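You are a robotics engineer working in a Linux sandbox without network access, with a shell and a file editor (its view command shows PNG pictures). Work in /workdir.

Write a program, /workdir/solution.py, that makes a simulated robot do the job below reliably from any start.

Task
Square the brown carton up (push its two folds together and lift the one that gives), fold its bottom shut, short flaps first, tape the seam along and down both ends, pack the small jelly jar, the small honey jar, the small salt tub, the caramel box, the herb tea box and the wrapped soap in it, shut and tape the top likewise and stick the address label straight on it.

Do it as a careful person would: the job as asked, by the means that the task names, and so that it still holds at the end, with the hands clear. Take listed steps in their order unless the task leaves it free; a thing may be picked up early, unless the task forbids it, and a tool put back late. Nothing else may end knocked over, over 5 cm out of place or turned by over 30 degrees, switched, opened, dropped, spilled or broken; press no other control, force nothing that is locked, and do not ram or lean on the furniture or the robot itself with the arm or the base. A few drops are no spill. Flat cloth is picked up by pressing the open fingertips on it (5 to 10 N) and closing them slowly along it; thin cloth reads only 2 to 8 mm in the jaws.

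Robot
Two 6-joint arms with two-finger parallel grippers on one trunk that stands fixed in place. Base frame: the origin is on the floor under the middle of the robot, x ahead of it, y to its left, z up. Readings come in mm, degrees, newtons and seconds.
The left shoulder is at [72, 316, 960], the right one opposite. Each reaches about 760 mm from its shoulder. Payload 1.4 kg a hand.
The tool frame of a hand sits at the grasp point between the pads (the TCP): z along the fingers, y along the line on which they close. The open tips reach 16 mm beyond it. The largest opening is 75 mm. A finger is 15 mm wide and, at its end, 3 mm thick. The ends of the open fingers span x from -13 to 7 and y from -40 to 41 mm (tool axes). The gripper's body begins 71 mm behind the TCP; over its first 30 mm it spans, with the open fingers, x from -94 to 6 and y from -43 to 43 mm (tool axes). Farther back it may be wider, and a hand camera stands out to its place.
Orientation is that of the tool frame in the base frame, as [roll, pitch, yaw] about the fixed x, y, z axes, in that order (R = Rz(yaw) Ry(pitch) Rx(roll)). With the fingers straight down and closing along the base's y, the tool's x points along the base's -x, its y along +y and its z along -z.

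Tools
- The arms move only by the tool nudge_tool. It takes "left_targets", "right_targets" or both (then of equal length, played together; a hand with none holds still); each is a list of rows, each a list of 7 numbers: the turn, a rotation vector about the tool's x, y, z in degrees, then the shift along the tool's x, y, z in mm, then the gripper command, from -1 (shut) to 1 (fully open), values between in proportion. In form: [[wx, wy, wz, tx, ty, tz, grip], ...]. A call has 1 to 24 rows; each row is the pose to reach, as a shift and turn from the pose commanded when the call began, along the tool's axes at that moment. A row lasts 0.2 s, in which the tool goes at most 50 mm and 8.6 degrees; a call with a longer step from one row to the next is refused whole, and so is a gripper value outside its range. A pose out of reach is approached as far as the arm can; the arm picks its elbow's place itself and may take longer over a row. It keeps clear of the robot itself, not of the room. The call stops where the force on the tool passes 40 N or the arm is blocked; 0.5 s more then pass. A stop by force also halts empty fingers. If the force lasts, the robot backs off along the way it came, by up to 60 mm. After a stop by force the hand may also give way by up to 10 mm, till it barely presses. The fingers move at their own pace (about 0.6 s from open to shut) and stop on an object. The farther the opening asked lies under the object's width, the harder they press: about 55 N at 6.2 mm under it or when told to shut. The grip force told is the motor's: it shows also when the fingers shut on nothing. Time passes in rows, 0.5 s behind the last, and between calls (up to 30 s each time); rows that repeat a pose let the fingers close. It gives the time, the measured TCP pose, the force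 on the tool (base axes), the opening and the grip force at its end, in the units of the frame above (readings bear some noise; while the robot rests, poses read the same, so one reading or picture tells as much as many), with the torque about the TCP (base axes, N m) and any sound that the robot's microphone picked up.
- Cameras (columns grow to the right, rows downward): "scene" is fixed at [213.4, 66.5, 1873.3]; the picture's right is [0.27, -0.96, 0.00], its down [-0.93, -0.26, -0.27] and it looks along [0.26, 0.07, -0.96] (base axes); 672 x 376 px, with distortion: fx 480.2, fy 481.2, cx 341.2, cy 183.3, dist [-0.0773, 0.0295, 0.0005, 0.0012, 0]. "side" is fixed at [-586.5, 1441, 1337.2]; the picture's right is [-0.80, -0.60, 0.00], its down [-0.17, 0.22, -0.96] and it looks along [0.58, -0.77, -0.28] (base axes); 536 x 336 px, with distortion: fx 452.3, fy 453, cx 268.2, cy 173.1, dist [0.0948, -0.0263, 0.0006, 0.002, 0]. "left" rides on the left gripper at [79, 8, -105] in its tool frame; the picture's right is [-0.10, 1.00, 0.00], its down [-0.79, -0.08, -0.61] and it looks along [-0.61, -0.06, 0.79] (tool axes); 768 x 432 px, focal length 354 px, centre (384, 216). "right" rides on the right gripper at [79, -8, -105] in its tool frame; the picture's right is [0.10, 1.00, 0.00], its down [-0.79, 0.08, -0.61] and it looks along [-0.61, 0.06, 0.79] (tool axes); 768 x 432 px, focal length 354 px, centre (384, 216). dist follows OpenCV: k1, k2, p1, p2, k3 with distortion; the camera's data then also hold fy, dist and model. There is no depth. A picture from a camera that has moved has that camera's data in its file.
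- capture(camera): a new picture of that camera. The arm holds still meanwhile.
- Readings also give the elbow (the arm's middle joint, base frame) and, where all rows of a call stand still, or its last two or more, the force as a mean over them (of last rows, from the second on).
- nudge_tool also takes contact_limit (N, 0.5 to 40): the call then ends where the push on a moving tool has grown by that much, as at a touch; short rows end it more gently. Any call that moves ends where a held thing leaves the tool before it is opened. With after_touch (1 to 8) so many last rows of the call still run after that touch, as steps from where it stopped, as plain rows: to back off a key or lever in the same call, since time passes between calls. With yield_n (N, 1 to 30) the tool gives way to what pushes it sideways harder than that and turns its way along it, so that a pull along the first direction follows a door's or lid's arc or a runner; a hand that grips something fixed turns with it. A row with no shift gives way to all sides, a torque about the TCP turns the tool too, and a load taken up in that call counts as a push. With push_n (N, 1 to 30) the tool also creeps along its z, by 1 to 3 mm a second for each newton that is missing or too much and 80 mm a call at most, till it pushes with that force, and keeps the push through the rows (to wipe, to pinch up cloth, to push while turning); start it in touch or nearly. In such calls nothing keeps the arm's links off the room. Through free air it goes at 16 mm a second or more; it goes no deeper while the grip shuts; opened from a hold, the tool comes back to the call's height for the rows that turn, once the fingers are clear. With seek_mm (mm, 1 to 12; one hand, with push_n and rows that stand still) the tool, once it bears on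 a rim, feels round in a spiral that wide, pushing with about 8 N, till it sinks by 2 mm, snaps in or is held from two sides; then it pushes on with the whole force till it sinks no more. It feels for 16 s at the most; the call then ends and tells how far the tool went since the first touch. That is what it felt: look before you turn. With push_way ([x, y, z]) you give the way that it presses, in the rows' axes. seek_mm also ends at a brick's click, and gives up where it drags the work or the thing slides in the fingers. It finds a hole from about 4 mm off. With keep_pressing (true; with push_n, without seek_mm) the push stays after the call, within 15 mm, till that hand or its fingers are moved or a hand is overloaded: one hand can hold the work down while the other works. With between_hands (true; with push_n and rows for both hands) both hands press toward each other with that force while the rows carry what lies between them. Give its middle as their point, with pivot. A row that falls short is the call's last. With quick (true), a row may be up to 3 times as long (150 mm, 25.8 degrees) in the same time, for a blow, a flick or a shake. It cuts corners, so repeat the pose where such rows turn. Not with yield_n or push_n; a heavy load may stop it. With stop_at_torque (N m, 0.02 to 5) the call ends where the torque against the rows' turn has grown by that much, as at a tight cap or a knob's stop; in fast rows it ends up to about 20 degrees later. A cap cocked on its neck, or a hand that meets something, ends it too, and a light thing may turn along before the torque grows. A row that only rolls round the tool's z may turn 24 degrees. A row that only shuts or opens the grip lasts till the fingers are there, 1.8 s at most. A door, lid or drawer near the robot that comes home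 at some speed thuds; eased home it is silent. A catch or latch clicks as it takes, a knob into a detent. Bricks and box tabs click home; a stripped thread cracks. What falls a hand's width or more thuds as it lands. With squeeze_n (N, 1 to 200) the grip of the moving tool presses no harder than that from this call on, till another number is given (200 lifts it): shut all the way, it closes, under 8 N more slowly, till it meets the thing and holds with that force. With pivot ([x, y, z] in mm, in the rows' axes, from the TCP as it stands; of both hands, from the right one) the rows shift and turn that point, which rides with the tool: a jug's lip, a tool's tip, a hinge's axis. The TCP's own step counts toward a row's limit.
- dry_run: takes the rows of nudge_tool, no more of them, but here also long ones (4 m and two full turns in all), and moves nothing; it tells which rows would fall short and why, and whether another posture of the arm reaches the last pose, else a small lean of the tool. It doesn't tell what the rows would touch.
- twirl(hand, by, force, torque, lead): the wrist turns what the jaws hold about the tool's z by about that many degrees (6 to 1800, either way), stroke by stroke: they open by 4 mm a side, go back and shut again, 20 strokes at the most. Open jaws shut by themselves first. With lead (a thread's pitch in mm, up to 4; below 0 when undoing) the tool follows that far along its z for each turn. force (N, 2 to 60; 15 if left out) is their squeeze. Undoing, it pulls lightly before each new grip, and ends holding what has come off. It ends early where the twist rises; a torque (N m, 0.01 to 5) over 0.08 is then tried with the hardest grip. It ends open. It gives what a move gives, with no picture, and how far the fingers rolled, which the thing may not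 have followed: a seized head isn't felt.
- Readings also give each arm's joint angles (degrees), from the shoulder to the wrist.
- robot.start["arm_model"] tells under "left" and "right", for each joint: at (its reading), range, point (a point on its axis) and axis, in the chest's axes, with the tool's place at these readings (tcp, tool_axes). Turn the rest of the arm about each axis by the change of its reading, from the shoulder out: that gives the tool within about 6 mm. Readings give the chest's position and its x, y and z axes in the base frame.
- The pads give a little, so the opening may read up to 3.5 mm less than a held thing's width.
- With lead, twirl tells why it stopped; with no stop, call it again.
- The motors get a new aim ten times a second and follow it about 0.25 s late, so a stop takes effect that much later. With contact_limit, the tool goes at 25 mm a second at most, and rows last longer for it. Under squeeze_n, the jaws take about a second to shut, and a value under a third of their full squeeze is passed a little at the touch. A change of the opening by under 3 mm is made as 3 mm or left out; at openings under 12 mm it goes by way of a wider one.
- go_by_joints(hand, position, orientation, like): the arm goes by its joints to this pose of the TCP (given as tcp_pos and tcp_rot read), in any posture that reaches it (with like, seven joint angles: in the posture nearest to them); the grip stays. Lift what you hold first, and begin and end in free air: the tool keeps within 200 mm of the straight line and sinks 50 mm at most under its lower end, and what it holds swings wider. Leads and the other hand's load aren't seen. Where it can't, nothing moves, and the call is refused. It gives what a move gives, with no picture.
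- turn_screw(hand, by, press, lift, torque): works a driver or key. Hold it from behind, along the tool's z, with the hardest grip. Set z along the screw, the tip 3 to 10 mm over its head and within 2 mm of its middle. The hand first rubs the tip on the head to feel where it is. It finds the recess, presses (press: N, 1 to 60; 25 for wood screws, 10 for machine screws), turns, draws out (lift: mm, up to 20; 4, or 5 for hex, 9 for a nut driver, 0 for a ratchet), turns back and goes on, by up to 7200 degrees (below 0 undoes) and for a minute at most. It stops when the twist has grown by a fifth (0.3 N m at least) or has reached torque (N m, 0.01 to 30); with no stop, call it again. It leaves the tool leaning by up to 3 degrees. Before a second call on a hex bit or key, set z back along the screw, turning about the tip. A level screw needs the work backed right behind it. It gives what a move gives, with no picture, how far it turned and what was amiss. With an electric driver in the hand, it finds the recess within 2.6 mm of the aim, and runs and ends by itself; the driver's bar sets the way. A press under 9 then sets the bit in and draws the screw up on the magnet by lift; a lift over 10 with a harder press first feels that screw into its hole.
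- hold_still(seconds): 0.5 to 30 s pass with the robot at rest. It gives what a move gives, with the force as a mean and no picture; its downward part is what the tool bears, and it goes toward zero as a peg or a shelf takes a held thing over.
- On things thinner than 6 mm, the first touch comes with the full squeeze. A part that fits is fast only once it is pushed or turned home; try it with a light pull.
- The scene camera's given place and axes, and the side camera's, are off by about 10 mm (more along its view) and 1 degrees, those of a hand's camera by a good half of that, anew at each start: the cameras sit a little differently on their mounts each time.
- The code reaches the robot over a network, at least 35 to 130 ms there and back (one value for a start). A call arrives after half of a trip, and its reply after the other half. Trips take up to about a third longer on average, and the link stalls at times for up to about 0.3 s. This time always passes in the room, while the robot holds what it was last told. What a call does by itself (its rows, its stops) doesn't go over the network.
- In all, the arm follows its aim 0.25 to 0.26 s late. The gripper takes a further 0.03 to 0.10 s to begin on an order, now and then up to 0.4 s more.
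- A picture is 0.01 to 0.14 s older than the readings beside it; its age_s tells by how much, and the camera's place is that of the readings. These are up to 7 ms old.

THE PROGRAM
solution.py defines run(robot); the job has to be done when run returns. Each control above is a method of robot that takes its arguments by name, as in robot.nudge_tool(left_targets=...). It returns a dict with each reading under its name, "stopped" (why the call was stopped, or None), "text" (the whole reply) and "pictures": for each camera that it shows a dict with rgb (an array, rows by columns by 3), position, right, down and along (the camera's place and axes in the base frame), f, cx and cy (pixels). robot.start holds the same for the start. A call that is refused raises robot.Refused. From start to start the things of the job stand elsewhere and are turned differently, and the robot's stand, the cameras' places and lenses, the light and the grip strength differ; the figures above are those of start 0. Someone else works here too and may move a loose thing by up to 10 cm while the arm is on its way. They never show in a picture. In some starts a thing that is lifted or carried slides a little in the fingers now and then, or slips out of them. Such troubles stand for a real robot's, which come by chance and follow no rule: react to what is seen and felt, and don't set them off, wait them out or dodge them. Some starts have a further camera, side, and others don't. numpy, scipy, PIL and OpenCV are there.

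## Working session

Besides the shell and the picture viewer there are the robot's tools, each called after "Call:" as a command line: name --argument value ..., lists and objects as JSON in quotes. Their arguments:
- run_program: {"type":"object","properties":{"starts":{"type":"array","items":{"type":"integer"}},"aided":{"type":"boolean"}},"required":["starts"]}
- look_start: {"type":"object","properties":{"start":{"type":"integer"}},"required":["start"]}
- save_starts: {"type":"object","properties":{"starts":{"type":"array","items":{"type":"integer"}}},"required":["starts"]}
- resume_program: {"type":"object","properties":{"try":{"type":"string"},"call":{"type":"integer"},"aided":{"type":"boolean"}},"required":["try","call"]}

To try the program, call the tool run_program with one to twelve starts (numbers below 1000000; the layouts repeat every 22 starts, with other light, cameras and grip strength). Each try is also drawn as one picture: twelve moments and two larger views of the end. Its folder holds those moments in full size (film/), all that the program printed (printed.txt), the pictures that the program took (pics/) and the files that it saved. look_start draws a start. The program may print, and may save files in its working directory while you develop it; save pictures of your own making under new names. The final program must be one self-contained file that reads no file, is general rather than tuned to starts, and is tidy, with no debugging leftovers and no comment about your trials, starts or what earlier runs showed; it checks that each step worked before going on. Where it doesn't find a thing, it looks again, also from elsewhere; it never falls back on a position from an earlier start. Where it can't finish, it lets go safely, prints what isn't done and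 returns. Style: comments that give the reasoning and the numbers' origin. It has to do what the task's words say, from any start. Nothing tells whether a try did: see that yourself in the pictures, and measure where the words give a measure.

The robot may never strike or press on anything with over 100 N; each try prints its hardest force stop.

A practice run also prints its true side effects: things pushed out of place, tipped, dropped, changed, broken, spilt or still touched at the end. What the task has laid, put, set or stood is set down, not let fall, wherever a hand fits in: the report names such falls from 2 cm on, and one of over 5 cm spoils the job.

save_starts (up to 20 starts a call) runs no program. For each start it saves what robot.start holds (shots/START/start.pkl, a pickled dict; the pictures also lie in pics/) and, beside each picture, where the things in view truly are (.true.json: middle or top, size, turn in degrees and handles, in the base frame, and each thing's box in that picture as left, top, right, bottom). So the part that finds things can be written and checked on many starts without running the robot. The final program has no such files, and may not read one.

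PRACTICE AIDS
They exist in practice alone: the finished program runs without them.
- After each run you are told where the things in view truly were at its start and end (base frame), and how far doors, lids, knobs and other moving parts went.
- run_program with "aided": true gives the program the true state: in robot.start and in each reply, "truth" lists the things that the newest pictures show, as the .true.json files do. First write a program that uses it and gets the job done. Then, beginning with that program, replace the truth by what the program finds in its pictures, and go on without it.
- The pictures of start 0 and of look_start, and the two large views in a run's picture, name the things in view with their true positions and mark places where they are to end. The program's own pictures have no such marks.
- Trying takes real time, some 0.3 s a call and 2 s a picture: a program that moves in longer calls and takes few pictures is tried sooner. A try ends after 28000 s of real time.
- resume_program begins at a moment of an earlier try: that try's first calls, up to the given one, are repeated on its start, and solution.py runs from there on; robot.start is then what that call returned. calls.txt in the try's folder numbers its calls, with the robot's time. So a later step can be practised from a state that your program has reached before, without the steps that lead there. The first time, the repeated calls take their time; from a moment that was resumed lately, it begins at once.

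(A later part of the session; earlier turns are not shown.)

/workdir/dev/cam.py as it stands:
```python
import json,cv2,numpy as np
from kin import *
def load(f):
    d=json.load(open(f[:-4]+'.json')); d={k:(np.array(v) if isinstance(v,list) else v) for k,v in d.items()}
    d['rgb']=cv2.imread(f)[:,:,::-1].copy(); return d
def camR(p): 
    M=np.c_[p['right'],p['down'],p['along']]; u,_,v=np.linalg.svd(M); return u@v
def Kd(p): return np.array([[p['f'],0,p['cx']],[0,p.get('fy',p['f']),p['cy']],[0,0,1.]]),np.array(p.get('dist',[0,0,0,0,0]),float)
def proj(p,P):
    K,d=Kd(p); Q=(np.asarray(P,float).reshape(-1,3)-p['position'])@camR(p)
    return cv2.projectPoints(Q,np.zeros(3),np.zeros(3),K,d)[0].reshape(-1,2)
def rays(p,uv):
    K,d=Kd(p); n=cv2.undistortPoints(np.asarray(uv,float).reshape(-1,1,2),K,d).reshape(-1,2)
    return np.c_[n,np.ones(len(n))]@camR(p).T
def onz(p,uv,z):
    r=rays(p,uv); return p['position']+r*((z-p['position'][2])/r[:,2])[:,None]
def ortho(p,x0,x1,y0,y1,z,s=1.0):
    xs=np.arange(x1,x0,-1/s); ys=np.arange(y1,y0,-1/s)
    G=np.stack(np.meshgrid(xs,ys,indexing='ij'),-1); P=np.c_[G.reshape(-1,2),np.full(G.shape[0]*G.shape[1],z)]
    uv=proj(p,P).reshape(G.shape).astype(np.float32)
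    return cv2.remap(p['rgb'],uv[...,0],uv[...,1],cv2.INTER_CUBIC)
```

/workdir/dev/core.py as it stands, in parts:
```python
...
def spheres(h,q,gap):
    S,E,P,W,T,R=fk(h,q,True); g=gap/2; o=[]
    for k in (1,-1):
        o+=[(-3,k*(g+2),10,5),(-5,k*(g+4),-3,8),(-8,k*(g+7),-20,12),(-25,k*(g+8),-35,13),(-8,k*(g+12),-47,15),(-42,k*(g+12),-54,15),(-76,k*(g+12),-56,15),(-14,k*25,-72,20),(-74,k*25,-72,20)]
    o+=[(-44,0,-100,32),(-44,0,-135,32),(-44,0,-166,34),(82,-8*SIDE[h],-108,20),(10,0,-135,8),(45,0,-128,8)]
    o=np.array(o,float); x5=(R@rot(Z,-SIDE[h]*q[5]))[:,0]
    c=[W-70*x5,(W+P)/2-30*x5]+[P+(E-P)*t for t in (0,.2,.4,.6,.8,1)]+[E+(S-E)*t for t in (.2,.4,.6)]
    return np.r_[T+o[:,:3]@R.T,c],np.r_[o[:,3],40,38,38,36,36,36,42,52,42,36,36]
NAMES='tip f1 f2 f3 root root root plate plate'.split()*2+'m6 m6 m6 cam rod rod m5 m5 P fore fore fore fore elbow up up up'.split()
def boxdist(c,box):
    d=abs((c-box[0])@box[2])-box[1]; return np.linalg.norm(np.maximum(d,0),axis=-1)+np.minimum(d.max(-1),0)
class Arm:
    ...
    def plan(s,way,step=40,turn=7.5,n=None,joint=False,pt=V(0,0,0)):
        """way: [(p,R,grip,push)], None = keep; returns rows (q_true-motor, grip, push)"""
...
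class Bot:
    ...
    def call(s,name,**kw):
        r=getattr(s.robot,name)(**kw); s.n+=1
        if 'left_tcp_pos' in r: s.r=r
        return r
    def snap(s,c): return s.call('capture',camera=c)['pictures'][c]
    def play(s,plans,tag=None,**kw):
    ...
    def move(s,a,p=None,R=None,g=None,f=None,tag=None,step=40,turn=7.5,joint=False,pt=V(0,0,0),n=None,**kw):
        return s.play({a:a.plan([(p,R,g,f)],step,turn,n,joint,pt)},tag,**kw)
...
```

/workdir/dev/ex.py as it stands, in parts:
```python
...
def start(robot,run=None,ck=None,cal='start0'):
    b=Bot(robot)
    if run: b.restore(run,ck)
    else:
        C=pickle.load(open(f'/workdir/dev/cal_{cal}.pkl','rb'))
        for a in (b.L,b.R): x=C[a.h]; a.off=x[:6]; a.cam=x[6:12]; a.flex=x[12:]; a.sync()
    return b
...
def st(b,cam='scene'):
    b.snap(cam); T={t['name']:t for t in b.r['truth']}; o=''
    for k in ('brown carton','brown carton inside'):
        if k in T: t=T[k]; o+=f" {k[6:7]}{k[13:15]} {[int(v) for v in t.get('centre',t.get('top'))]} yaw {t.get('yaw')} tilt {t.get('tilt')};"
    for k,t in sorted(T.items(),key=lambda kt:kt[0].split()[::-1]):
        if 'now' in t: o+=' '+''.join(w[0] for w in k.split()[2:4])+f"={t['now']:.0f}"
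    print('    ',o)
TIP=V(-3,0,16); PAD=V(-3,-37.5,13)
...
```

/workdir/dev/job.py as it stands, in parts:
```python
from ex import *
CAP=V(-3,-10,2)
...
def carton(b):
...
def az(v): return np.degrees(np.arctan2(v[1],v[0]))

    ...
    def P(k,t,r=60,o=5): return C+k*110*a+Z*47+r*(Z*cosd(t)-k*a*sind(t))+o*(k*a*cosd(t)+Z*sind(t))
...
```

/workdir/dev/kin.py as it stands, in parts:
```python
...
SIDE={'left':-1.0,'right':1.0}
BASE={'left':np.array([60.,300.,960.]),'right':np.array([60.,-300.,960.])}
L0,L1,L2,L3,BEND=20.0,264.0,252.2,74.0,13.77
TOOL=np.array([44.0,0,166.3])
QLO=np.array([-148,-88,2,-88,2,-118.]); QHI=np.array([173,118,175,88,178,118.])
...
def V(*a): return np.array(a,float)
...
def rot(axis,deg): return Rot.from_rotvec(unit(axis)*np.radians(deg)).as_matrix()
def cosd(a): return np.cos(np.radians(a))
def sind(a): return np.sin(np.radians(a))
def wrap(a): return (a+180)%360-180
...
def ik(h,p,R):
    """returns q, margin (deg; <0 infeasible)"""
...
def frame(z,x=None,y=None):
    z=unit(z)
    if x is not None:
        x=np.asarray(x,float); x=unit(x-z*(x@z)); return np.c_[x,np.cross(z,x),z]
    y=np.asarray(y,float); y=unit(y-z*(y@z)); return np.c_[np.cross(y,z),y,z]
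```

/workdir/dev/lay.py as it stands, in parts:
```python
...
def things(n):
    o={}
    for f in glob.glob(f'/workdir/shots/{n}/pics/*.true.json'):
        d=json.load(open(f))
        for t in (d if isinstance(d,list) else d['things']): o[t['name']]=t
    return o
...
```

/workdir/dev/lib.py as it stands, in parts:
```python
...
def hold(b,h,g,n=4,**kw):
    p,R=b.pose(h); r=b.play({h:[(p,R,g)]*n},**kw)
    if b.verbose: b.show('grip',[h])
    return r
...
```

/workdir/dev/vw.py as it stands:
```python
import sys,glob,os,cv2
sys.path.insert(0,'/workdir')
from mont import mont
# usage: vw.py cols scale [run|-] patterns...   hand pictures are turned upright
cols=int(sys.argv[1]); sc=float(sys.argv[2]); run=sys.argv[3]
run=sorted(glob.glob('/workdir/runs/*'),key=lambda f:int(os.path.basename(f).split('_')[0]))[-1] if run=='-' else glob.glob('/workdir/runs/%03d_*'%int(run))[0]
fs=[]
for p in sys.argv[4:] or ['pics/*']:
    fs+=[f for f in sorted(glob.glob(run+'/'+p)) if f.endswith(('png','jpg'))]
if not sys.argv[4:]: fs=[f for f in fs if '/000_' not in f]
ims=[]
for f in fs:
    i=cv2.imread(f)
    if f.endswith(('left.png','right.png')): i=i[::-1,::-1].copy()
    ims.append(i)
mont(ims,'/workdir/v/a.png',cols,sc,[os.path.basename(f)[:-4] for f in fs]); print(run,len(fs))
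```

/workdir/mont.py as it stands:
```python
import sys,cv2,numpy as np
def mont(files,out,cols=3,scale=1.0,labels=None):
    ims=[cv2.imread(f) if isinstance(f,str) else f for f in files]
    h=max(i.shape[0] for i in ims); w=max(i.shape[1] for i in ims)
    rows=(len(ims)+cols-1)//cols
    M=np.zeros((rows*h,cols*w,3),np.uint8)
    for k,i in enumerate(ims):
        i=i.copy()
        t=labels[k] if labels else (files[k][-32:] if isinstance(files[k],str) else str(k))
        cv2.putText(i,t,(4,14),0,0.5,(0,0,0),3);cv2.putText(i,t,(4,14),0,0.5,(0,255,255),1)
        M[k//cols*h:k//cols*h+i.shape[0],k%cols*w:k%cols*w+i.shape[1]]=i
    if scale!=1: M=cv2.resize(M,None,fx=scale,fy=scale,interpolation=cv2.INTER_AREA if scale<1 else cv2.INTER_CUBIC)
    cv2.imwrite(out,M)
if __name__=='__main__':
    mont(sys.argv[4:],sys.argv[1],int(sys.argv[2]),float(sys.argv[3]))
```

```bash
cd /workdir; cat > dev/opt.py <<'E'
from core import *
def vik(h,p,R):
    s=SIDE[h]; W=p-R@TOOL; w=W-BASE[h]; A=np.arctan2(w[...,1],w[...,0]); O=0*A
    u=np.stack([np.cos(A),np.sin(A),O],-1); n=np.stack([-np.sin(A),np.cos(A),O],-1); z=R[...,2]
    e=np.arctan2(z[...,2],(z*u).sum(-1)); e=np.where(e>np.pi/2,e-2*np.pi,e)
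    dd=np.cos(e)[...,None]*u+np.sin(e)[...,None]*Z; x5=np.cross(n,dd)
    a5=np.arctan2(-(n*z).sum(-1),(dd*z).sum(-1)); a6=np.arctan2(-(x5*R[...,1]).sum(-1),(x5*R[...,0]).sum(-1))
    r=(w*u).sum(-1)-L0-L3*np.cos(e); hh=w[...,2]-L3*np.sin(e); D=np.hypot(r,hh)
    b=np.arccos(np.clip((D*D-L1*L1-L2*L2)/(2*L1*L2),-1,1)); e1=np.arctan2(hh,r)+np.arctan2(L2*np.sin(b),L1+L2*np.cos(b))
    q=np.degrees(np.stack([s*A,np.pi/2-e1,b,e1-b-e,s*a5,s*a6],-1))+V(0,0,BEND,-BEND,90,0); q[...,3]=wrap(q[...,3])
    m=np.minimum(np.minimum(q-QLO,QHI-q).min(-1),np.degrees(b)-20-np.maximum(0,D-L1-L2))
    S=BASE[h]+L0*u; E=S+L1*(np.cos(e1)[...,None]*u+np.sin(e1)[...,None]*Z); P=W-L3*dd
    return q,m,(S,E,P,W,x5)
def hand_spheres(h,gap):
    g=gap/2; o=[]
    for k in (1,-1):
        o+=[(-3,k*(g+2),10,5),(-5,k*(g+4),-3,8),(-8,k*(g+7),-20,12),(-25,k*(g+8),-35,13),(-8,k*(g+12),-47,15),(-42,k*(g+12),-54,15),(-76,k*(g+12),-56,15),(-14,k*25,-72,20),(-74,k*25,-72,20)]
    o+=[(-44,0,-100,32),(-44,0,-135,32),(-44,0,-166,34),(82,-8*SIDE[h],-108,20),(10,0,-135,8),(45,0,-128,8)]
    return np.array(o,float)
def body(h,p,R,gap):
    q,m,(S,E,P,W,x5)=vik(h,p,R); o=hand_spheres(h,gap)
    c=[W-70*x5,(W+P)/2-30*x5]+[P+(E-P)*t for t in (0,.2,.4,.6,.8,1)]+[E+(S-E)*t for t in (.2,.4,.6)]
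    return np.concatenate([p[...,None,:]+np.einsum('...ij,kj->...ki',R,o[:,:3]),np.stack(c,-2)],-2),np.r_[o[:,3],40,38,38,36,36,36,42,52,42,36,36],q,m
SOFT=np.isin(NAMES,('tip','f1','f2'))
def cands(tilts=(0,10,20,30,40,50,60),daz=22.5,dspin=15):
    o=[]
    for t in tilts:
        for A in (np.arange(0,360,daz) if t else [0]):
            T=rot(V(sind(A),-cosd(A),0),t)
            o+=[T@rot(Z,s)@frame(-Z,x=-X) for s in np.arange(0,360,dspin)]
    return np.array(o)
ALL=cands()
def best(b,a,pts,boxes=None,pt=V(-3,0,16),gap=0,C=None,prefer=None,cap=20,wp=.15,other=True,show=True):
    """one orientation for all pts; boxes: list per point of boxes that only the finger ends may touch"""
    C=ALL if C is None else C; keep=np.arange(len(C)); clear=np.full(len(C),float(cap)); marg=np.full(len(C),99.); who=np.full(len(C),'',object)
    o=b.R if a is b.L else b.L
    oc=body(o.h,*o.aim,(o.grip+1)*37.5)[:2] if other is True else other
    for i,p in enumerate(pts):
        R=C[keep]; P=p-R@pt; q,m,_=vik(a.h,P,R); q=q-a.off
        m=np.minimum(m,np.minimum(q-QLO,QHI-q).min(-1)); marg[keep]=np.minimum(marg[keep],m)
        ok=m>min(3,m.max()-1); keep=keep[ok]; c,r,_,_=body(a.h,P[ok],R[ok],gap)
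        D={k:boxdist(c,v)-r for k,v in b.obst.items()}; D['table']=np.where(SOFT,99,c[...,2]-r-720)
        for j,v in enumerate(boxes[i] if boxes else []): D[j]=np.where(SOFT,99,boxdist(c,v)-r)
        if oc: D['arm']=(np.linalg.norm(c[:,:,None]-oc[0],axis=-1)-oc[1]).min(-1)-r
        for k,d in D.items():
            w=d.min(-1)<clear[keep]; clear[keep[w]]=d.min(-1)[w]; who[keep[w]]=[f'{i}/{k}/{NAMES[j]}' for j in d.argmin(-1)[w]]
    sc=clear[keep]+np.minimum(marg[keep],15)
    if prefer is not None:
        dev=np.degrees(np.arccos(np.clip(C[keep][...,2]@prefer if prefer.ndim==1 else (np.einsum('nij,ij->n',C[keep],prefer)-1)/2,-1,1))); sc=sc-wp*dev
    k=keep[sc.argmax()]; R=C[k]
    if show: print(f'  best {a.h[0]} tilt {np.degrees(np.arccos(-R[2,2])):.0f} az {np.degrees(np.arctan2(R[1,2],R[0,2])):.0f} cam {np.degrees(np.arctan2(R[1,0],R[0,0])):.0f} clear {clear[k]:.0f} {who[k]} marg {marg[k]:.0f}')
    return R
class Box:
    """standing carton: C = middle of the walls, a = long axis; flaps up"""
    def __init__(s,C,az): s.C=np.asarray(C,float); s.az=az; s.a=V(cosd(az),sind(az),0); s.n=np.cross(Z,s.a)
    def side(s,k):  # 'a+','a-','n+','n-' -> outward, hinge middle, half length
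        e=(s.a if k[0]=='a' else s.n)*(1 if k[1]=='+' else -1)
        return (e,s.C+110*e+47*Z,71) if k[0]=='a' else (e,s.C+75*e+50.5*Z,106)
    def on(s,k,t,r=60,o=3,along=0):
        e,H,_=s.side(k); return H+r*(Z*cosd(t)-e*sind(t))+o*(e*cosd(t)+Z*sind(t))+along*(s.n if k[0]=='a' else s.a)
    def flap(s,k,t):
        e,H,w=s.side(k); u=Z*cosd(t)-e*sind(t); return (H+38*u,V(38,w,2),np.c_[u,np.cross(Z,e),np.cross(u,np.cross(Z,e))])
    def wall(s,k):
        e,H,w=s.side(k); return (V(H[0],H[1],(H[2]+720)/2),V((H[2]-720)/2,w+4,2),np.c_[Z,np.cross(Z,e),-e])
    def boxes(s,ang):
        return [s.flap(k,t) for k,t in zip(('a+','a-','n+','n-'),ang) if t is not None]+[s.wall(k) for k in ('a+','a-','n+','n-')]
if __name__=='__main__':
    import time
    R=ALL[::37]; p=V(400,-100,850)+0*R[:,0]
    q,m,_=vik('right',p,R); print(max(abs(ik('right',p[i],R[i])[0]-q[i]).max() for i in range(len(R))))
    i=20; print(abs(spheres('right',q[i],0)[0]-body('right',p,R,0)[0][i]).max())
E
cd dev; python3 opt.py; cd ..; sed -i 's/^from ex import \*/from ex import *\nfrom opt import */' dev/job.py; head -12 runs/031_start17/printed.txt
cat > solution.py <<'E'
import sys; sys.path.insert(0,'/workdir/dev')
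from job import *
def run(robot):
    b=start(robot,'031_start17','sq'); L,R=b.L,b.R
    C,a,d=carton(b); B=Box(C,az(a)); print(C,az(a),az(d))
    ts=(0,45,90,120)
    T=best(b,L,[B.on('a+',0,130,40)]+[B.on('a+',t) for t in ts],[[]]+[B.boxes((t,0,0,0)) for t in ts],prefer=-Z)
    b.move(L,B.on('a+',0,130,40),T,joint=True,pt=TIP,tag=''); b.move(L,B.on('a+',0,60,30),pt=TIP)
    for top in (30,60,90,110,130,150):
        b.play({L:L.plan([(B.on('a+',t),) for t in range(0,top+1,10)],pt=TIP,step=15)},tag=top); st(b)
        if top in(90,130): b.snap('left')
        b.play({L:L.plan([(B.on('a+',t,60,4 if t else 15),) for t in range(top,-1,-10)],pt=TIP,step=15)},tag=''); st(b)
E
```

```text
6.394884621840902e-14
1.1368683772161603e-13
#67 l p[432 127 904] err[-3 -2 6] 1deg felt[ 1.4 -0.4 -3.7] gap 0.0
      c [388, 64, 848] yaw -147.0 tilt 91; cin [430, -1, 892] yaw -147.0 tilt None; bb=-1 fb=1 lb=-0 rb=-1 rt=0 bw=90 rw=90
[406.    5.5 811.5] [ 0.7  0.7 -0. ] [ 0.3 -1.  -0. ]
CKPT sq call 72
  LIMIT left -70 [ 17.7  60.3  15.1 105.   85.3  62. ]
  LIMIT left -34 [18.6 66.6 15.1 98.6 85.3 62.9]
#74 l p[505 104 867] err[ -1  3 -68] 1deg felt[-2.8 0.4 -1.6] gap 0.0
  LIMIT left -23 [21.3 66.1 15.1 98.9 85.2 65.6]
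  LIMIT left -19 [22.3 65.9 15.1 99.  85.1 66.7]
  LIMIT left -14 [23.4 65.9 15.1 98.9 85.1 67.8]
  LIMIT left -7 [24.5 60.3 27.  92.5 85.1 68.8]
#75 30 l p[503 66 900] err[ 38  3 -29] 7deg felt[-3.8 -0.7 4.1] gap 0.0
```

```bash
cd /workdir; cat >> dev/job.py <<'E'
def box(b,cams=('scene','left','right')):
    """standing carton from the truth"""
    for c in cams:
        b.snap(c); T={t['name'][13:]:t for t in b.r['truth'] if t['name'].startswith('brown carton')}
        if '' in T or 'inside' in T: break
    t=T.get('',T.get('inside')); yaw=t['yaw']; a=V(cosd(yaw),sind(yaw),0)
    th=[T[k]['now'] if k!='back wall' else 180-T[k]['now'] for k in('left wall','right wall','back wall') if k in T]; th=th[0] if th else 90
    if '' in T:
        F=V(*T['']['centre']); up=1 if F[2]<800 else -1; C=F+75*(rot(Z,up*th)@a)
    else: C=V(*t['top'][:2],847 if t['top'][2]>880 else 777)
    B=Box(C,(yaw+90)%180-90); B.th=th; print('     box',C.round(),B.az,th); return B
E
sed -i 's/C,a,d=carton(b); B=Box(C,az(a)); print(C,az(a),az(d))/B=box(b)/' solution.py
```

```text
(no output)
```

Call:
resume_program --try "runs/031_start17" --call 72 --aided true

```text
start 17: the program ran to its end; ended at 160 s after 29 calls; force stops 0; side effects: parcel right bottom is still touched; parcel back bottom is still touched; picture: runs/032_start17/film.png
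truly, at the start (base frame, mm): brown carton middle [485.0, 75.0, 722.0], turned -90.0 degrees; small jelly jar middle [433.0, 266.0, 751.0], turned -35.0 degrees; brown carton inside top [440.0, 75.0, 798.0], turned -90.0 degrees; small honey jar middle [507.0, 452.0, 751.0], turned -70.0 degrees; small salt tub middle [341.0, 399.0, 750.0], turned 109.0 degrees; caramel box middle [333.0, -496.0, 750.0], turned 93.0 degrees; herb tea box middle [327.0, -334.0, 752.0], turned -88.0 degrees; wrapped soap middle [347.0, -421.0, 737.0], turned 63.0 degrees; address label middle [555.0, 335.0, 795.0], turned -90.0 degrees; brown carton back bottom flap middle [396.0, -75.0, 731.0], turned to 0.0 degrees (shut 90.0, open 0.0); brown carton left bottom flap middle [400.0, 110.0, 728.0], turned to 0.0 degrees (shut 90.0, open 0.0); brown carton front bottom flap middle [396.0, 75.0, 722.0], turned to 0.0 degrees (shut 90.0, open 0.0); brown carton back wall middle [485.0, -75.0, 731.0], turned to 178.0 degrees (shut 90.0, open 0.0); brown carton left wall middle [485.0, 110.0, 728.0], turned to 2.0 degrees (shut 90.0, open 0.0); label feeder middle [581.0, 335.0, 757.0], turned -90.0 degrees; brown carton back top flap middle [574.0, -75.0, 731.0], turned to 0.0 degrees (shut 90.0, open 0.0)
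truly, at the end (base frame, mm): brown carton middle [386.0, 66.0, 849.0], turned -147.0 degrees; small jelly jar middle [335.0, 551.0, 751.0], turned -34.0 degrees; brown carton inside top [429.0, 1.0, 892.0], turned -147.0 degrees; small honey jar middle [507.0, 452.0, 751.0], turned -70.0 degrees; small salt tub middle [341.0, 399.0, 750.0], turned 109.0 degrees; caramel box middle [333.0, -496.0, 750.0], turned 93.0 degrees; herb tea box middle [327.0, -334.0, 752.0], turned -88.0 degrees; wrapped soap middle [347.0, -421.0, 737.0], turned 63.0 degrees; address label middle [555.0, 335.0, 795.0], turned -90.0 degrees; brown carton right bottom flap middle [335.0, -62.0, 933.0], turned to -1.1 degrees (shut 90.0, open 0.0); brown carton right wall middle [335.0, -60.0, 848.0], turned to 89.5 degrees (shut 90.0, open 0.0); brown carton back bottom flap middle [471.0, -65.0, 935.0], turned to -1.0 degrees (shut 90.0, open 0.0); brown carton front bottom flap middle [387.0, 64.0, 938.0], turned to 1.0 degrees (shut 90.0, open 0.0); brown carton left bottom flap middle [522.0, 61.0, 933.0], turned to -0.0 degrees (shut 90.0, open 0.0); brown carton back wall middle [470.0, -63.0, 847.0], turned to 90.5 degrees (shut 90.0, open 0.0); brown carton left wall middle [522.0, 62.0, 848.0], turned to 89.5 degrees (shut 90.0, open 0.0)
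truly, parts that move: brown carton back bottom flap turns from 90 (shut) to 0 (open) degrees: 0 at the start, -1.4 to 0 on the way, -1 at the end; brown carton left bottom flap turns from 90 (shut) to 0 (open) degrees: 0 at the start, 0 to 0 on the way, -0 at the end; brown carton front bottom flap turns from 90 (shut) to 0 (open) degrees: 0 at the start, 0 to 9 on the way, 1 at the end; brown carton back wall turns from 90 (shut) to 0 (open) degrees: 178 at the start, 90.5 to 178 on the way, 90.5 at the end; brown carton left wall turns from 90 (shut) to 0 (open) degrees: 2 at the start, 2 to 89.5 on the way, 89.5 at the end; brown carton back top flap turns from 90 (shut) to 0 (open) degrees: 0 at the start, 0 to 0 on the way, 0 at the end; brown carton right bottom flap turns from 90 (shut) to 0 (open) degrees: -0.9 at the start, -1.3 to -0.9 on the way, -1.1 at the end; brown carton right wall turns from 90 (shut) to 0 (open) degrees: 74.9 at the start, 74.6 to 89.5 on the way, 89.5 at the end
     box [347. 127. 848.] 33.0 89.5
  best l tilt 20 az 23 cam -150 clear 20 3/1/cam marg 8
#75 l p[455 202 968] err[-1 2 -1] 0deg felt[ 0.1 -0.1 0.9] gap 0.0
#76 30 l p[408 169 961] err[-0 1 -2] 0deg felt[ 0.2 -0.1 1 ] gap 0.0
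      c [387, 65, 849] yaw -147.0 tilt 91; cin [430, 0, 892] yaw -147.0 tilt None; bb=-1 fb=1 lb=-0 rb=-1 bw=90 lw=90 rw=90
      c [387, 65, 849] yaw -147.0 tilt 91; cin [430, 0, 892] yaw -147.0 tilt None; bb=-1 fb=1 lb=-0 rb=-1 bw=90 lw=90 rw=90
#80 60 l p[388 155 939] err[-1 -0 -2] 0deg felt[ 0 -0  1.2] gap 0.0
      c [387, 65, 849] yaw -147.0 tilt 91; cin [430, 0, 892] yaw -147.0 tilt None; bb=-1 fb=1 lb=-0 rb=-1 bw=90 lw=90 rw=90
      c [387, 65, 849] yaw -147.0 tilt 91; cin [429, 0, 892] yaw -147.0 tilt None; bb=-1 fb=1 lb=-0 rb=-1 bw=90 lw=90 rw=90
#84 90 l p[381 150 911] err[-0 0 -1] 0deg felt[ 0.3 -0 -0.3] gap 0.0
      c [387, 65, 849] yaw -147.0 tilt 91; cin [429, 0, 892] yaw -147.0 tilt None; bb=-1 fb=1 lb=-0 rb=-1 ft=0 lw=90 rw=90
      c [387, 65, 849] yaw -147.0 tilt 91; cin [429, 0, 892] yaw -147.0 tilt None; bb=-1 fb=1 lb=-0 rb=-1 bw=90 lw=90 rw=90
#89 110 l p[384 152 892] err[0 0 1] 0deg felt[ 1.2 -0.1 -3.5] gap 0.0
      c [387, 65, 849] yaw -147.0 tilt 91; cin [429, 0, 892] yaw -147.0 tilt None; bb=-1 fb=1 lb=-0 rb=-1 ft=0 lw=90 rw=90
      c [387, 65, 849] yaw -147.0 tilt 91; cin [429, 1, 892] yaw -147.0 tilt None; bb=-1 fb=1 lb=-0 rb=-1 bw=90 lw=90 rw=90
#93 130 l p[391 158 872] err[-0 1 -1] 0deg felt[ 0.9 -0.2 -2.8] gap 0.0
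      c [387, 65, 849] yaw -147.0 tilt 91; cin [429, 1, 892] yaw -147.0 tilt None; bb=-1 fb=1 lb=-0 rb=-1 ft=0 lw=90 rw=90
      c [386, 65, 849] yaw -147.0 tilt 91; cin [429, 1, 892] yaw -147.0 tilt None; bb=-1 fb=1 lb=-0 rb=-1 bw=90 lw=90 rw=90
#98 150 l p[398 167 854] err[-6 1 -5] 1deg felt[ 0.5 -0.2 -0.7] gap 0.0
      c [386, 66, 849] yaw -147.0 tilt 91; cin [429, 1, 892] yaw -147.0 tilt None; bb=-1 fb=1 rb=-1 ft=0 lt=-0 lw=90 rw=90
      c [386, 66, 849] yaw -147.0 tilt 91; cin [429, 1, 892] yaw -147.0 tilt None; bb=-1 fb=1 lb=-0 rb=-1 bw=90 lw=90 rw=90
```

```bash
cd /workdir; sed -i 's/up=1 if F\[2\]<800 else -1/up=-1 if F[2]<800 else 1/' dev/job.py
```

```text
(no output)
```

Call:
resume_program --try "runs/031_start17" --call 72 --aided true

```text
start 17: the program ran to its end; ended at 158 s after 29 calls; force stops 0; side effects: parcel right bottom is still touched; parcel back bottom is still touched; picture: runs/033_start17/film.png
truly, at the start (base frame, mm): brown carton middle [485.0, 75.0, 722.0], turned -90.0 degrees; small jelly jar middle [433.0, 266.0, 751.0], turned -35.0 degrees; brown carton inside top [440.0, 75.0, 798.0], turned -90.0 degrees; small honey jar middle [507.0, 452.0, 751.0], turned -70.0 degrees; small salt tub middle [341.0, 399.0, 750.0], turned 109.0 degrees; caramel box middle [333.0, -496.0, 750.0], turned 93.0 degrees; herb tea box middle [327.0, -334.0, 752.0], turned -88.0 degrees; wrapped soap middle [347.0, -421.0, 737.0], turned 63.0 degrees; address label middle [555.0, 335.0, 795.0], turned -90.0 degrees; brown carton back bottom flap middle [396.0, -75.0, 731.0], turned to 0.0 degrees (shut 90.0, open 0.0); brown carton left bottom flap middle [400.0, 110.0, 728.0], turned to 0.0 degrees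 (shut 90.0, open 0.0); brown carton front bottom flap middle [396.0, 75.0, 722.0], turned to 0.0 degrees (shut 90.0, open 0.0); brown carton back wall middle [485.0, -75.0, 731.0], turned to 178.0 degrees (shut 90.0, open 0.0); brown carton left wall middle [485.0, 110.0, 728.0], turned to 2.0 degrees (shut 90.0, open 0.0); label feeder middle [581.0, 335.0, 757.0], turned -90.0 degrees; brown carton back top flap middle [574.0, -75.0, 731.0], turned to 0.0 degrees (shut 90.0, open 0.0)
truly, at the end (base frame, mm): brown carton middle [383.0, 67.0, 847.0], turned -144.0 degrees; small jelly jar middle [335.0, 551.0, 751.0], turned -34.0 degrees; brown carton inside top [428.0, 5.0, 892.0], turned -144.0 degrees; small honey jar middle [507.0, 452.0, 751.0], turned -70.0 degrees; small salt tub middle [341.0, 399.0, 750.0], turned 109.0 degrees; caramel box middle [333.0, -496.0, 750.0], turned 93.0 degrees; herb tea box middle [327.0, -334.0, 752.0], turned -88.0 degrees; wrapped soap middle [347.0, -421.0, 737.0], turned 63.0 degrees; address label middle [555.0, 335.0, 795.0], turned -90.0 degrees; brown carton right bottom flap middle [334.0, -63.0, 932.0], turned to -1.7 degrees (shut 90.0, open 0.0); brown carton left bottom flap middle [490.0, 50.0, 913.0], turned to 59.8 degrees (shut 90.0, open 0.0); brown carton left wall middle [517.0, 68.0, 847.0], turned to 87.9 degrees (shut 90.0, open 0.0); brown carton right wall middle [335.0, -62.0, 847.0], turned to 87.9 degrees (shut 90.0, open 0.0); brown carton back bottom flap middle [469.0, -62.0, 935.0], turned to -1.2 degrees (shut 90.0, open 0.0); brown carton front bottom flap middle [384.0, 66.0, 936.0], turned to 1.4 degrees (shut 90.0, open 0.0); brown carton back wall middle [469.0, -61.0, 846.0], turned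 to 92.1 degrees (shut 90.0, open 0.0)
truly, parts that move: brown carton back bottom flap turns from 90 (shut) to 0 (open) degrees: 0 at the start, -1.2 to 0 on the way, -1.2 at the end; brown carton left bottom flap turns from 90 (shut) to 0 (open) degrees: 0 at the start, 0 to 114.2 on the way, 59.8 at the end; brown carton front bottom flap turns from 90 (shut) to 0 (open) degrees: 0 at the start, 0 to 8.3 on the way, 1.4 at the end; brown carton back wall turns from 90 (shut) to 0 (open) degrees: 178 at the start, 87.9 to 178 on the way, 92.1 at the end; brown carton left wall turns from 90 (shut) to 0 (open) degrees: 2 at the start, 2 to 92.1 on the way, 87.9 at the end; brown carton back top flap turns from 90 (shut) to 0 (open) degrees: 0 at the start, 0 to 0 on the way, 0 at the end; brown carton right bottom flap turns from 90 (shut) to 0 (open) degrees: -1.2 at the start, -1.8 to -0.9 on the way, -1.7 at the end; brown carton right wall turns from 90 (shut) to 0 (open) degrees: 89.5 at the start, 87.9 to 92.1 on the way, 87.9 at the end
     box [428.   1. 848.] 33.0 89.5
  best l tilt 40 az -22 cam 112 clear 6 4/2/rod marg 26
#75 l p[535 84 966] err[-0 1 0] 0deg felt[-0.8 0.2 1.1] gap 0.0
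#76 30 l p[502 64 970] err[15 12 11] 4deg felt[-3.7 -1.4 1.2] gap 0.0
      c [383, 63, 849] yaw -146.0 tilt 91; cin [426, -1, 893] yaw -146.0 tilt None; bb=-1 fb=1 lb=18 rb=-1 bw=90 lw=90 rw=90
      c [386, 62, 848] yaw -147.0 tilt 91; cin [427, -3, 892] yaw -147.0 tilt None; bb=-1 fb=1 lb=5 rb=-2 bw=89 lw=91 rw=91
#80 60 l p[482 43 955] err[14 3 16] 5deg felt[-1.7 -1.3 -1.5] gap 0.0
      c [385, 61, 848] yaw -148.0 tilt 91; cin [426, -5, 892] yaw -148.0 tilt None; bb=-1 fb=1 lb=42 rb=-1 bw=88 lw=92 rw=92
      c [385, 62, 848] yaw -147.0 tilt 91; cin [427, -3, 892] yaw -147.0 tilt None; bb=-1 fb=1 lb=19 rb=-2 bw=89 lw=91 rw=91
#84 90 l p[486 40 939] err[26 6 30] 8deg felt[-1.3 -2.6 -4.8] gap 0.0
      c [385, 61, 848] yaw -148.0 tilt 91; cin [426, -4, 892] yaw -148.0 tilt None; bb=-1 fb=1 lb=51 rb=-2 bw=88 lw=92 rw=92
      c [384, 63, 848] yaw -147.0 tilt 91; cin [426, -2, 892] yaw -147.0 tilt None; bb=-1 fb=1 lb=24 rb=-2 bw=89 lw=91 rw=91
#89 110 l p[490 37 930] err[28 1 42] 9deg felt[ 2 -3 -8.1] gap 0.0
      c [384, 62, 848] yaw -147.0 tilt 90; cin [426, -2, 892] yaw -147.0 tilt None; bb=-1 fb=1 lb=59 rb=-2 bw=89 lw=91 rw=91
      c [381, 67, 848] yaw -144.0 tilt 91; cin [426, 4, 892] yaw -144.0 tilt None; bb=-1 fb=1 lb=28 rb=-2 bw=92 lw=88 rw=88
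#93 130 l p[496 32 914] err[26 -9 45] 9deg felt[ 5.3 -3.2 -11 ] gap 0.0
      c [382, 66, 847] yaw -144.0 tilt 90; cin [427, 3, 891] yaw -144.0 tilt None; bb=-1 fb=1 lb=88 rb=-2 bw=92 lw=88 rw=88
      c [381, 66, 848] yaw -144.0 tilt 90; cin [426, 4, 892] yaw -144.0 tilt None; bb=-1 fb=1 lb=46 rb=-2 bw=92 lw=88 rw=88
#98 150 l p[489 32 897] err[ 6 -17 41] 6deg felt[ 12.9 -4.2 -15.4] gap 0.0
      c [385, 65, 846] yaw -145.0 tilt 90; cin [430, 2, 891] yaw -145.0 tilt None; bb=-1 fb=8 lb=114 rb=-2 bw=92 lw=88 rw=88
      c [383, 67, 847] yaw -144.0 tilt 90; cin [428, 5, 892] yaw -144.0 tilt None; bb=-1 fb=1 lb=60 rb=-2 bw=92 lw=88 rw=88
```

```bash
cd /workdir
cat > solution.py <<'E'
import sys; sys.path.insert(0,'/workdir/dev')
from job import *
def run(robot):
    b=start(robot,'031_start17','sq'); L,R=b.L,b.R
    B=box(b); k='a+'
    def N(t): return -(B.a*cosd(t)+Z*sind(t))
    ts=(0,45,90,120)
    T=best(b,L,[B.on('a+',0,130,40)]+[B.on('a+',t) for t in ts],[[]]+[B.boxes((t,0,0,0)) for t in ts],prefer=-Z)
    b.move(L,B.on('a+',0,130,40),T,joint=True,pt=TIP,tag=''); b.move(L,B.on('a+',0,55,30),pt=TIP)
    def go(t0,t1,f,tag=''): b.play({L:L.plan([(B.on(k,t,55),None,None,N(t)*f*min(1,(t+10)/30)) for t in np.linspace(t0,t1,int(abs(t1-t0)/10)+1)],pt=TIP,step=15)},tag=tag)
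    go(0,100,4.5,'100'); st(b); b.snap('left'); t0=0
    for w in (0,1,2,5):
        for i in range(w): b.call('hold_still',seconds=30)
        st(b); go(100,40,0); st(b); b.call('hold_still',seconds=10); st(b); go(40,100,4.5,'again')
    go(100,150,6,'150'); st(b); b.snap('left'); go(150,40,0); st(b)
E
```

```text
(no output)
```

Call:
resume_program --try "runs/031_start17" --call 72 --aided true

```text
start 17: the program ran to its end; ended at 436 s after 43 calls; force stops 0; side effects: parcel right bottom is still touched; parcel back bottom is still touched; picture: runs/034_start17/film.png
truly, at the start (base frame, mm): brown carton middle [485.0, 75.0, 722.0], turned -90.0 degrees; small jelly jar middle [433.0, 266.0, 751.0], turned -35.0 degrees; brown carton inside top [440.0, 75.0, 798.0], turned -90.0 degrees; small honey jar middle [507.0, 452.0, 751.0], turned -70.0 degrees; small salt tub middle [341.0, 399.0, 750.0], turned 109.0 degrees; caramel box middle [333.0, -496.0, 750.0], turned 93.0 degrees; herb tea box middle [327.0, -334.0, 752.0], turned -88.0 degrees; wrapped soap middle [347.0, -421.0, 737.0], turned 63.0 degrees; address label middle [555.0, 335.0, 795.0], turned -90.0 degrees; brown carton back bottom flap middle [396.0, -75.0, 731.0], turned to 0.0 degrees (shut 90.0, open 0.0); brown carton left bottom flap middle [400.0, 110.0, 728.0], turned to 0.0 degrees (shut 90.0, open 0.0); brown carton front bottom flap middle [396.0, 75.0, 722.0], turned to 0.0 degrees (shut 90.0, open 0.0); brown carton back wall middle [485.0, -75.0, 731.0], turned to 178.0 degrees (shut 90.0, open 0.0); brown carton left wall middle [485.0, 110.0, 728.0], turned to 2.0 degrees (shut 90.0, open 0.0); label feeder middle [581.0, 335.0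, 757.0], turned -90.0 degrees; brown carton back top flap middle [574.0, -75.0, 731.0], turned to 0.0 degrees (shut 90.0, open 0.0)
truly, at the end (base frame, mm): brown carton middle [395.0, 73.0, 849.0], turned -145.0 degrees; small jelly jar middle [335.0, 551.0, 751.0], turned -34.0 degrees; brown carton inside top [439.0, 10.0, 893.0], turned -145.0 degrees; small honey jar middle [507.0, 452.0, 751.0], turned -70.0 degrees; small salt tub middle [341.0, 399.0, 750.0], turned 109.0 degrees; caramel box middle [333.0, -496.0, 750.0], turned 93.0 degrees; herb tea box middle [327.0, -334.0, 752.0], turned -88.0 degrees; wrapped soap middle [347.0, -421.0, 737.0], turned 63.0 degrees; address label middle [555.0, 335.0, 795.0], turned -90.0 degrees; brown carton left bottom flap middle [498.0, 52.0, 907.0], turned to 73.8 degrees (shut 90.0, open 0.0); brown carton right bottom flap middle [343.0, -58.0, 931.0], turned to -3.1 degrees (shut 90.0, open 0.0); brown carton front bottom flap middle [395.0, 71.0, 938.0], turned to 1.4 degrees (shut 90.0, open 0.0); brown carton back bottom flap middle [479.0, -57.0, 937.0], turned to -1.3 degrees (shut 90.0, open 0.0); brown carton left wall middle [529.0, 73.0, 851.0], turned to 88.0 degrees (shut 90.0, open 0.0); brown carton right wall middle [346.0, -56.0, 846.0], turned to 88.0 degrees (shut 90.0, open 0.0); brown carton back wall middle [480.0, -55.0, 849.0], turned to 92.0 degrees (shut 90.0, open 0.0)
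truly, parts that move: brown carton back bottom flap turns from 90 (shut) to 0 (open) degrees: 0 at the start, -1.3 to 0 on the way, -1.3 at the end; brown carton left bottom flap turns from 90 (shut) to 0 (open) degrees: 0 at the start, 0 to 125 on the way, 73.8 at the end; brown carton front bottom flap turns from 90 (shut) to 0 (open) degrees: 0 at the start, 0 to 6.7 on the way, 1.4 at the end; brown carton back wall turns from 90 (shut) to 0 (open) degrees: 178 at the start, 89.3 to 178 on the way, 92 at the end; brown carton left wall turns from 90 (shut) to 0 (open) degrees: 2 at the start, 2 to 90.7 on the way, 88 at the end; brown carton back top flap turns from 90 (shut) to 0 (open) degrees: 0 at the start, 0 to 0 on the way, 0 at the end; brown carton right bottom flap turns from 90 (shut) to 0 (open) degrees: -1.2 at the start, -5 to -1.1 on the way, -3.1 at the end; brown carton right wall turns from 90 (shut) to 0 (open) degrees: 89.5 at the start, 88 to 90.7 on the way, 88 at the end
     box [428.   1. 848.] 33.0 89.5
  best l tilt 40 az -22 cam 112 clear 6 4/2/rod marg 26
#75 l p[536 85 961] err[1 1 0] 0deg felt[-1  0  1.2] gap 0.0
#76 100 l p[475 44 908] err[10 7 9] 3deg felt[ 0.3 -1.3 -6.6] gap 0.0
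      c [382, 63, 848] yaw -146.0 tilt 90; cin [425, -1, 892] yaw -146.0 tilt None; bb=-1 fb=1 lb=101 rb=-2 bw=89 lw=91 rw=91
      c [382, 63, 848] yaw -146.0 tilt 90; cin [425, -1, 892] yaw -146.0 tilt None; bb=-1 fb=1 lb=101 rb=-2 bw=89 lw=91 rw=91
      c [383, 63, 848] yaw -146.0 tilt 90; cin [426, -1, 892] yaw -146.0 tilt None; bb=-1 fb=1 lb=52 rb=-2 bw=89 lw=91 rw=91
      c [383, 63, 848] yaw -147.0 tilt 91; cin [426, -1, 892] yaw -147.0 tilt None; bb=-1 fb=1 lb=52 rb=-2 bw=89 lw=91 rw=91
#84 again l p[461 45 892] err[-3 7 -7] 2deg felt[ 1.6 -0.8 -5 ] gap 0.0
      c [382, 65, 848] yaw -145.0 tilt 90; cin [426, 2, 892] yaw -145.0 tilt None; bb=-1 fb=1 lb=118 rb=-2 bw=90 lw=90 rw=90
      c [382, 65, 848] yaw -146.0 tilt 90; cin [426, 2, 892] yaw -146.0 tilt None; bb=-1 fb=1 lb=71 rb=-2 bw=90 lw=90 rw=90
      c [382, 65, 848] yaw -146.0 tilt 90; cin [426, 2, 892] yaw -146.0 tilt None; bb=-1 fb=1 lb=71 rb=-2 bw=90 lw=90 rw=90
#91 again l p[457 44 889] err[ -7  7 -10] 3deg felt[ 2.1 -0.5 -4.6] gap 0.0
      c [382, 66, 847] yaw -145.0 tilt 90; cin [426, 3, 892] yaw -145.0 tilt None; bb=-1 fb=1 lb=120 rb=-2 bw=91 lw=89 rw=89
      c [382, 66, 848] yaw -145.0 tilt 90; cin [426, 3, 892] yaw -145.0 tilt None; bb=-1 fb=1 lb=72 rb=-2 bw=91 lw=89 rw=89
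      c [382, 66, 848] yaw -145.0 tilt 90; cin [426, 3, 892] yaw -145.0 tilt None; bb=-1 fb=1 lb=72 rb=-2 bw=91 lw=89 rw=89
#99 again l p[457 44 888] err[ -7  7 -11] 3deg felt[ 1.6 -0.4 -4.2] gap 0.0
      c [382, 67, 847] yaw -145.0 tilt 90; cin [426, 4, 891] yaw -145.0 tilt None; bb=-1 fb=1 lb=121 rb=-2 bw=91 lw=89 rw=89
      c [382, 67, 847] yaw -145.0 tilt 90; cin [426, 4, 891] yaw -145.0 tilt None; bb=-1 fb=1 lb=73 rb=-2 bw=91 lw=89 rw=89
      c [382, 67, 847] yaw -145.0 tilt 90; cin [426, 3, 891] yaw -145.0 tilt None; bb=-1 fb=1 lb=73 rb=-2 bw=91 lw=89 rw=89
#110 again l p[458 45 888] err[ -6  8 -11] 3deg felt[ 1.2 -0.2 -3.8] gap 0.0
#111 150 l p[495 52 887] err[10 2 27] 4deg felt[ 12.1 -1.2 -13.6] gap 0.0
      c [402, 72, 846] yaw -147.0 tilt 90; cin [444, 8, 891] yaw -147.0 tilt None; bb=-1 fb=7 lb=125 rb=-5 bw=91 lw=89 rw=89
      c [395, 73, 849] yaw -145.0 tilt 90; cin [439, 10, 893] yaw -145.0 tilt None; bb=-1 fb=1 lb=74 rb=-3 bw=92 lw=88 rw=88
```

```bash
cd /workdir; ls -l --time-style=full-iso runs/034_start17/ runs/034_start17/pics/*.png | awk '{print substr($7,1,10),$9}' | tail -42; sed -n 73,120p runs/034_start17/calls.txt | tr '\n' ';'
```

```text
00:00:00.0 runs/034_start17/pics/093_right.png
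00:00:00.0 runs/034_start17/pics/094_scene.png
00:00:00.0 runs/034_start17/pics/098_scene.png
00:00:00.0 runs/034_start17/pics/099_left.png
00:00:00.0 runs/034_start17/pics/100_scene.png
00:00:00.0 runs/034_start17/pics/102_scene.png
00:00:00.0 runs/034_start17/pics/105_scene.png
00:00:00.0 runs/034_start17/pics/109_scene.png
00:00:00.0 runs/034_start17/pics/111_scene.png
00:00:00.0 runs/034_start17/pics/114_scene.png
00:00:00.0 runs/034_start17/pics/120_scene.png
00:00:00.0 runs/034_start17/pics/122_scene.png
00:00:00.0 runs/034_start17/pics/124_scene.png
00:00:00.0 runs/034_start17/pics/136_scene.png
00:00:00.0 runs/034_start17/pics/138_scene.png
00:00:00.0 runs/034_start17/pics/140_scene.png
00:00:00.0 runs/034_start17/pics/143_scene.png
00:00:00.0 runs/034_start17/pics/144_left.png
00:00:00.0 runs/034_start17/pics/146_scene.png
 
 
 
00:00:00.0 calls.txt
01:25:48.8 film
00:00:00.0 film.png
01:24:57.7 pics
01:24:57.8 printed.txt
01:10:25.8 solution.py
73 120.5 s capture;74 122.2 s nudge_tool;75 123.2 s nudge_tool;76 126.2 s nudge_tool;77 126.3 s capture;78 126.4 s capture;79 126.5 s capture;80 128.5 s nudge_tool;81 128.6 s capture;82 139.1 s hold_still;83 139.4 s capture;84 141.4 s nudge_tool;85 172.1 s hold_still;86 172.2 s capture;87 174.2 s nudge_tool;88 174.2 s capture;89 184.8 s hold_still;90 184.9 s capture;91 186.9 s nudge_tool;92 217.5 s hold_still;93 248.1 s hold_still;94 248.2 s capture;95 250.2 s nudge_tool;96 250.2 s capture;97 260.8 s hold_still;98 260.9 s capture;99 262.9 s nudge_tool;100 293.5 s hold_still;101 324.1 s hold_still;102 354.6 s hold_still;103 385.2 s hold_still;104 415.8 s hold_still;105 415.9 s capture;106 417.9 s nudge_tool;107 418.0 s capture;108 428.6 s hold_still;109 428.6 s capture;110 430.6 s nudge_tool;111 432.5 s nudge_tool;112 432.5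 s capture;113 432.6 s capture;114 435.7 s nudge_tool;115 435.8 s capture;
```

```bash
cd /workdir
python3 dev/vw.py 2 1 - 'pics/099_left.png' 'pics/144_left.png' 'pics/146_scene.png' 'film/11*'
```

```text
/workdir/runs/034_start17 4
```

View /workdir/v/a.png

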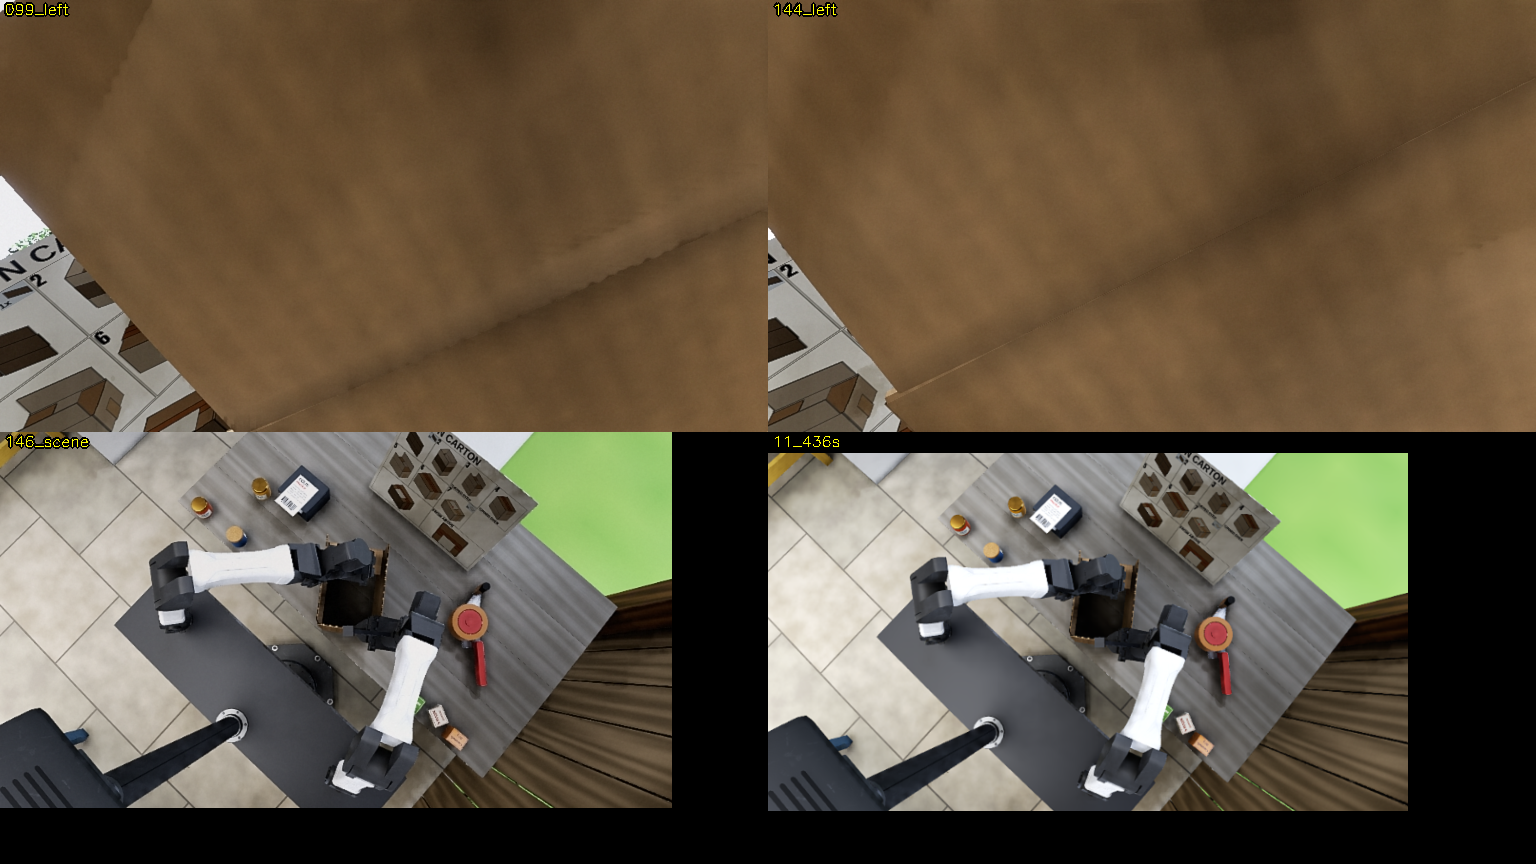

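```bash
cd /workdir; python3 - <<'E'
import sys; sys.path.insert(0,'dev')
from lay import *
ims=[]
for n in range(22):
    p=load(f'/workdir/shots/{n}/pics/000_scene.png'); s=0.27
    im=ortho(p,0,950,-650,750,720,s)[:,:,::-1].copy()
    px=lambda x,y:(int((750-y)*s),int((950-x)*s))
    T=things(n)
    for k,t in T.items():
        if 'size' in t and 'centre' in t and k!='brown carton':
            c=np.array(t['centre']); R=rot(Z,t['yaw']); w,l=t['size'][:2]
            cv2.polylines(im,[np.array([px(*(c+R@V(a*w/2,b*l/2,0))[:2]) for a,b in((1,1),(1,-1),(-1,-1),(-1,1))])],True,(0,255,255),1)
    t=T.get('brown carton inside')
    if t:
        R=rot(Z,t['yaw']+90); c=np.array(t['top'])+R@V(45,-75,0)
        cv2.polylines(im,[np.array([px(*(c+R@V(a*127,b*185,0))[:2]) for a,b in((1,1),(1,-1),(-1,-1),(-1,1))])],True,(0,0,255),1)
        print(n,c[:2].round(),t['yaw']+90,end='; ')
    for y in(300,-300): cv2.circle(im,px(60,y),int(520*s),(255,0,0),1); cv2.circle(im,px(60,y),3,(255,0,0),-1)
    cv2.circle(im,px(430,0),3,(0,255,0),-1)
    ims.append(im)
mont(ims,'/workdir/v/a.png',5,1,[str(i) for i in range(22)])
E
```

```text
0 [485. 100.] 0.0; 1 [ 526. -114.] -10.0; 2 [524. -33.] 14.0; 3 [380. -17.] 12.0; 4 [445. -35.] -23.0; 5 [400. -30.] 19.0; 6 [418. 104.] -3.0; 7 [528. 120.] -12.0; 8 [466.  60.] 29.0; 9 [521. 110.] 36.0; 10 [485. 150.] 0.0; 11 [540.   7.] -10.0; 12 [350.  40.] 4.0; 13 [447.   3.] -9.0; 14 [493. 162.] 27.0; 15 [500. 119.] -11.0; 16 [533.  47.] -17.0; 17 [485.   0.] 0.0; 18 [435. -68.] 27.0; 19 [435.   0.] 0.0; 20 [563.  31.] 0.0; 21 [540. 143.] -33.0; 
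```

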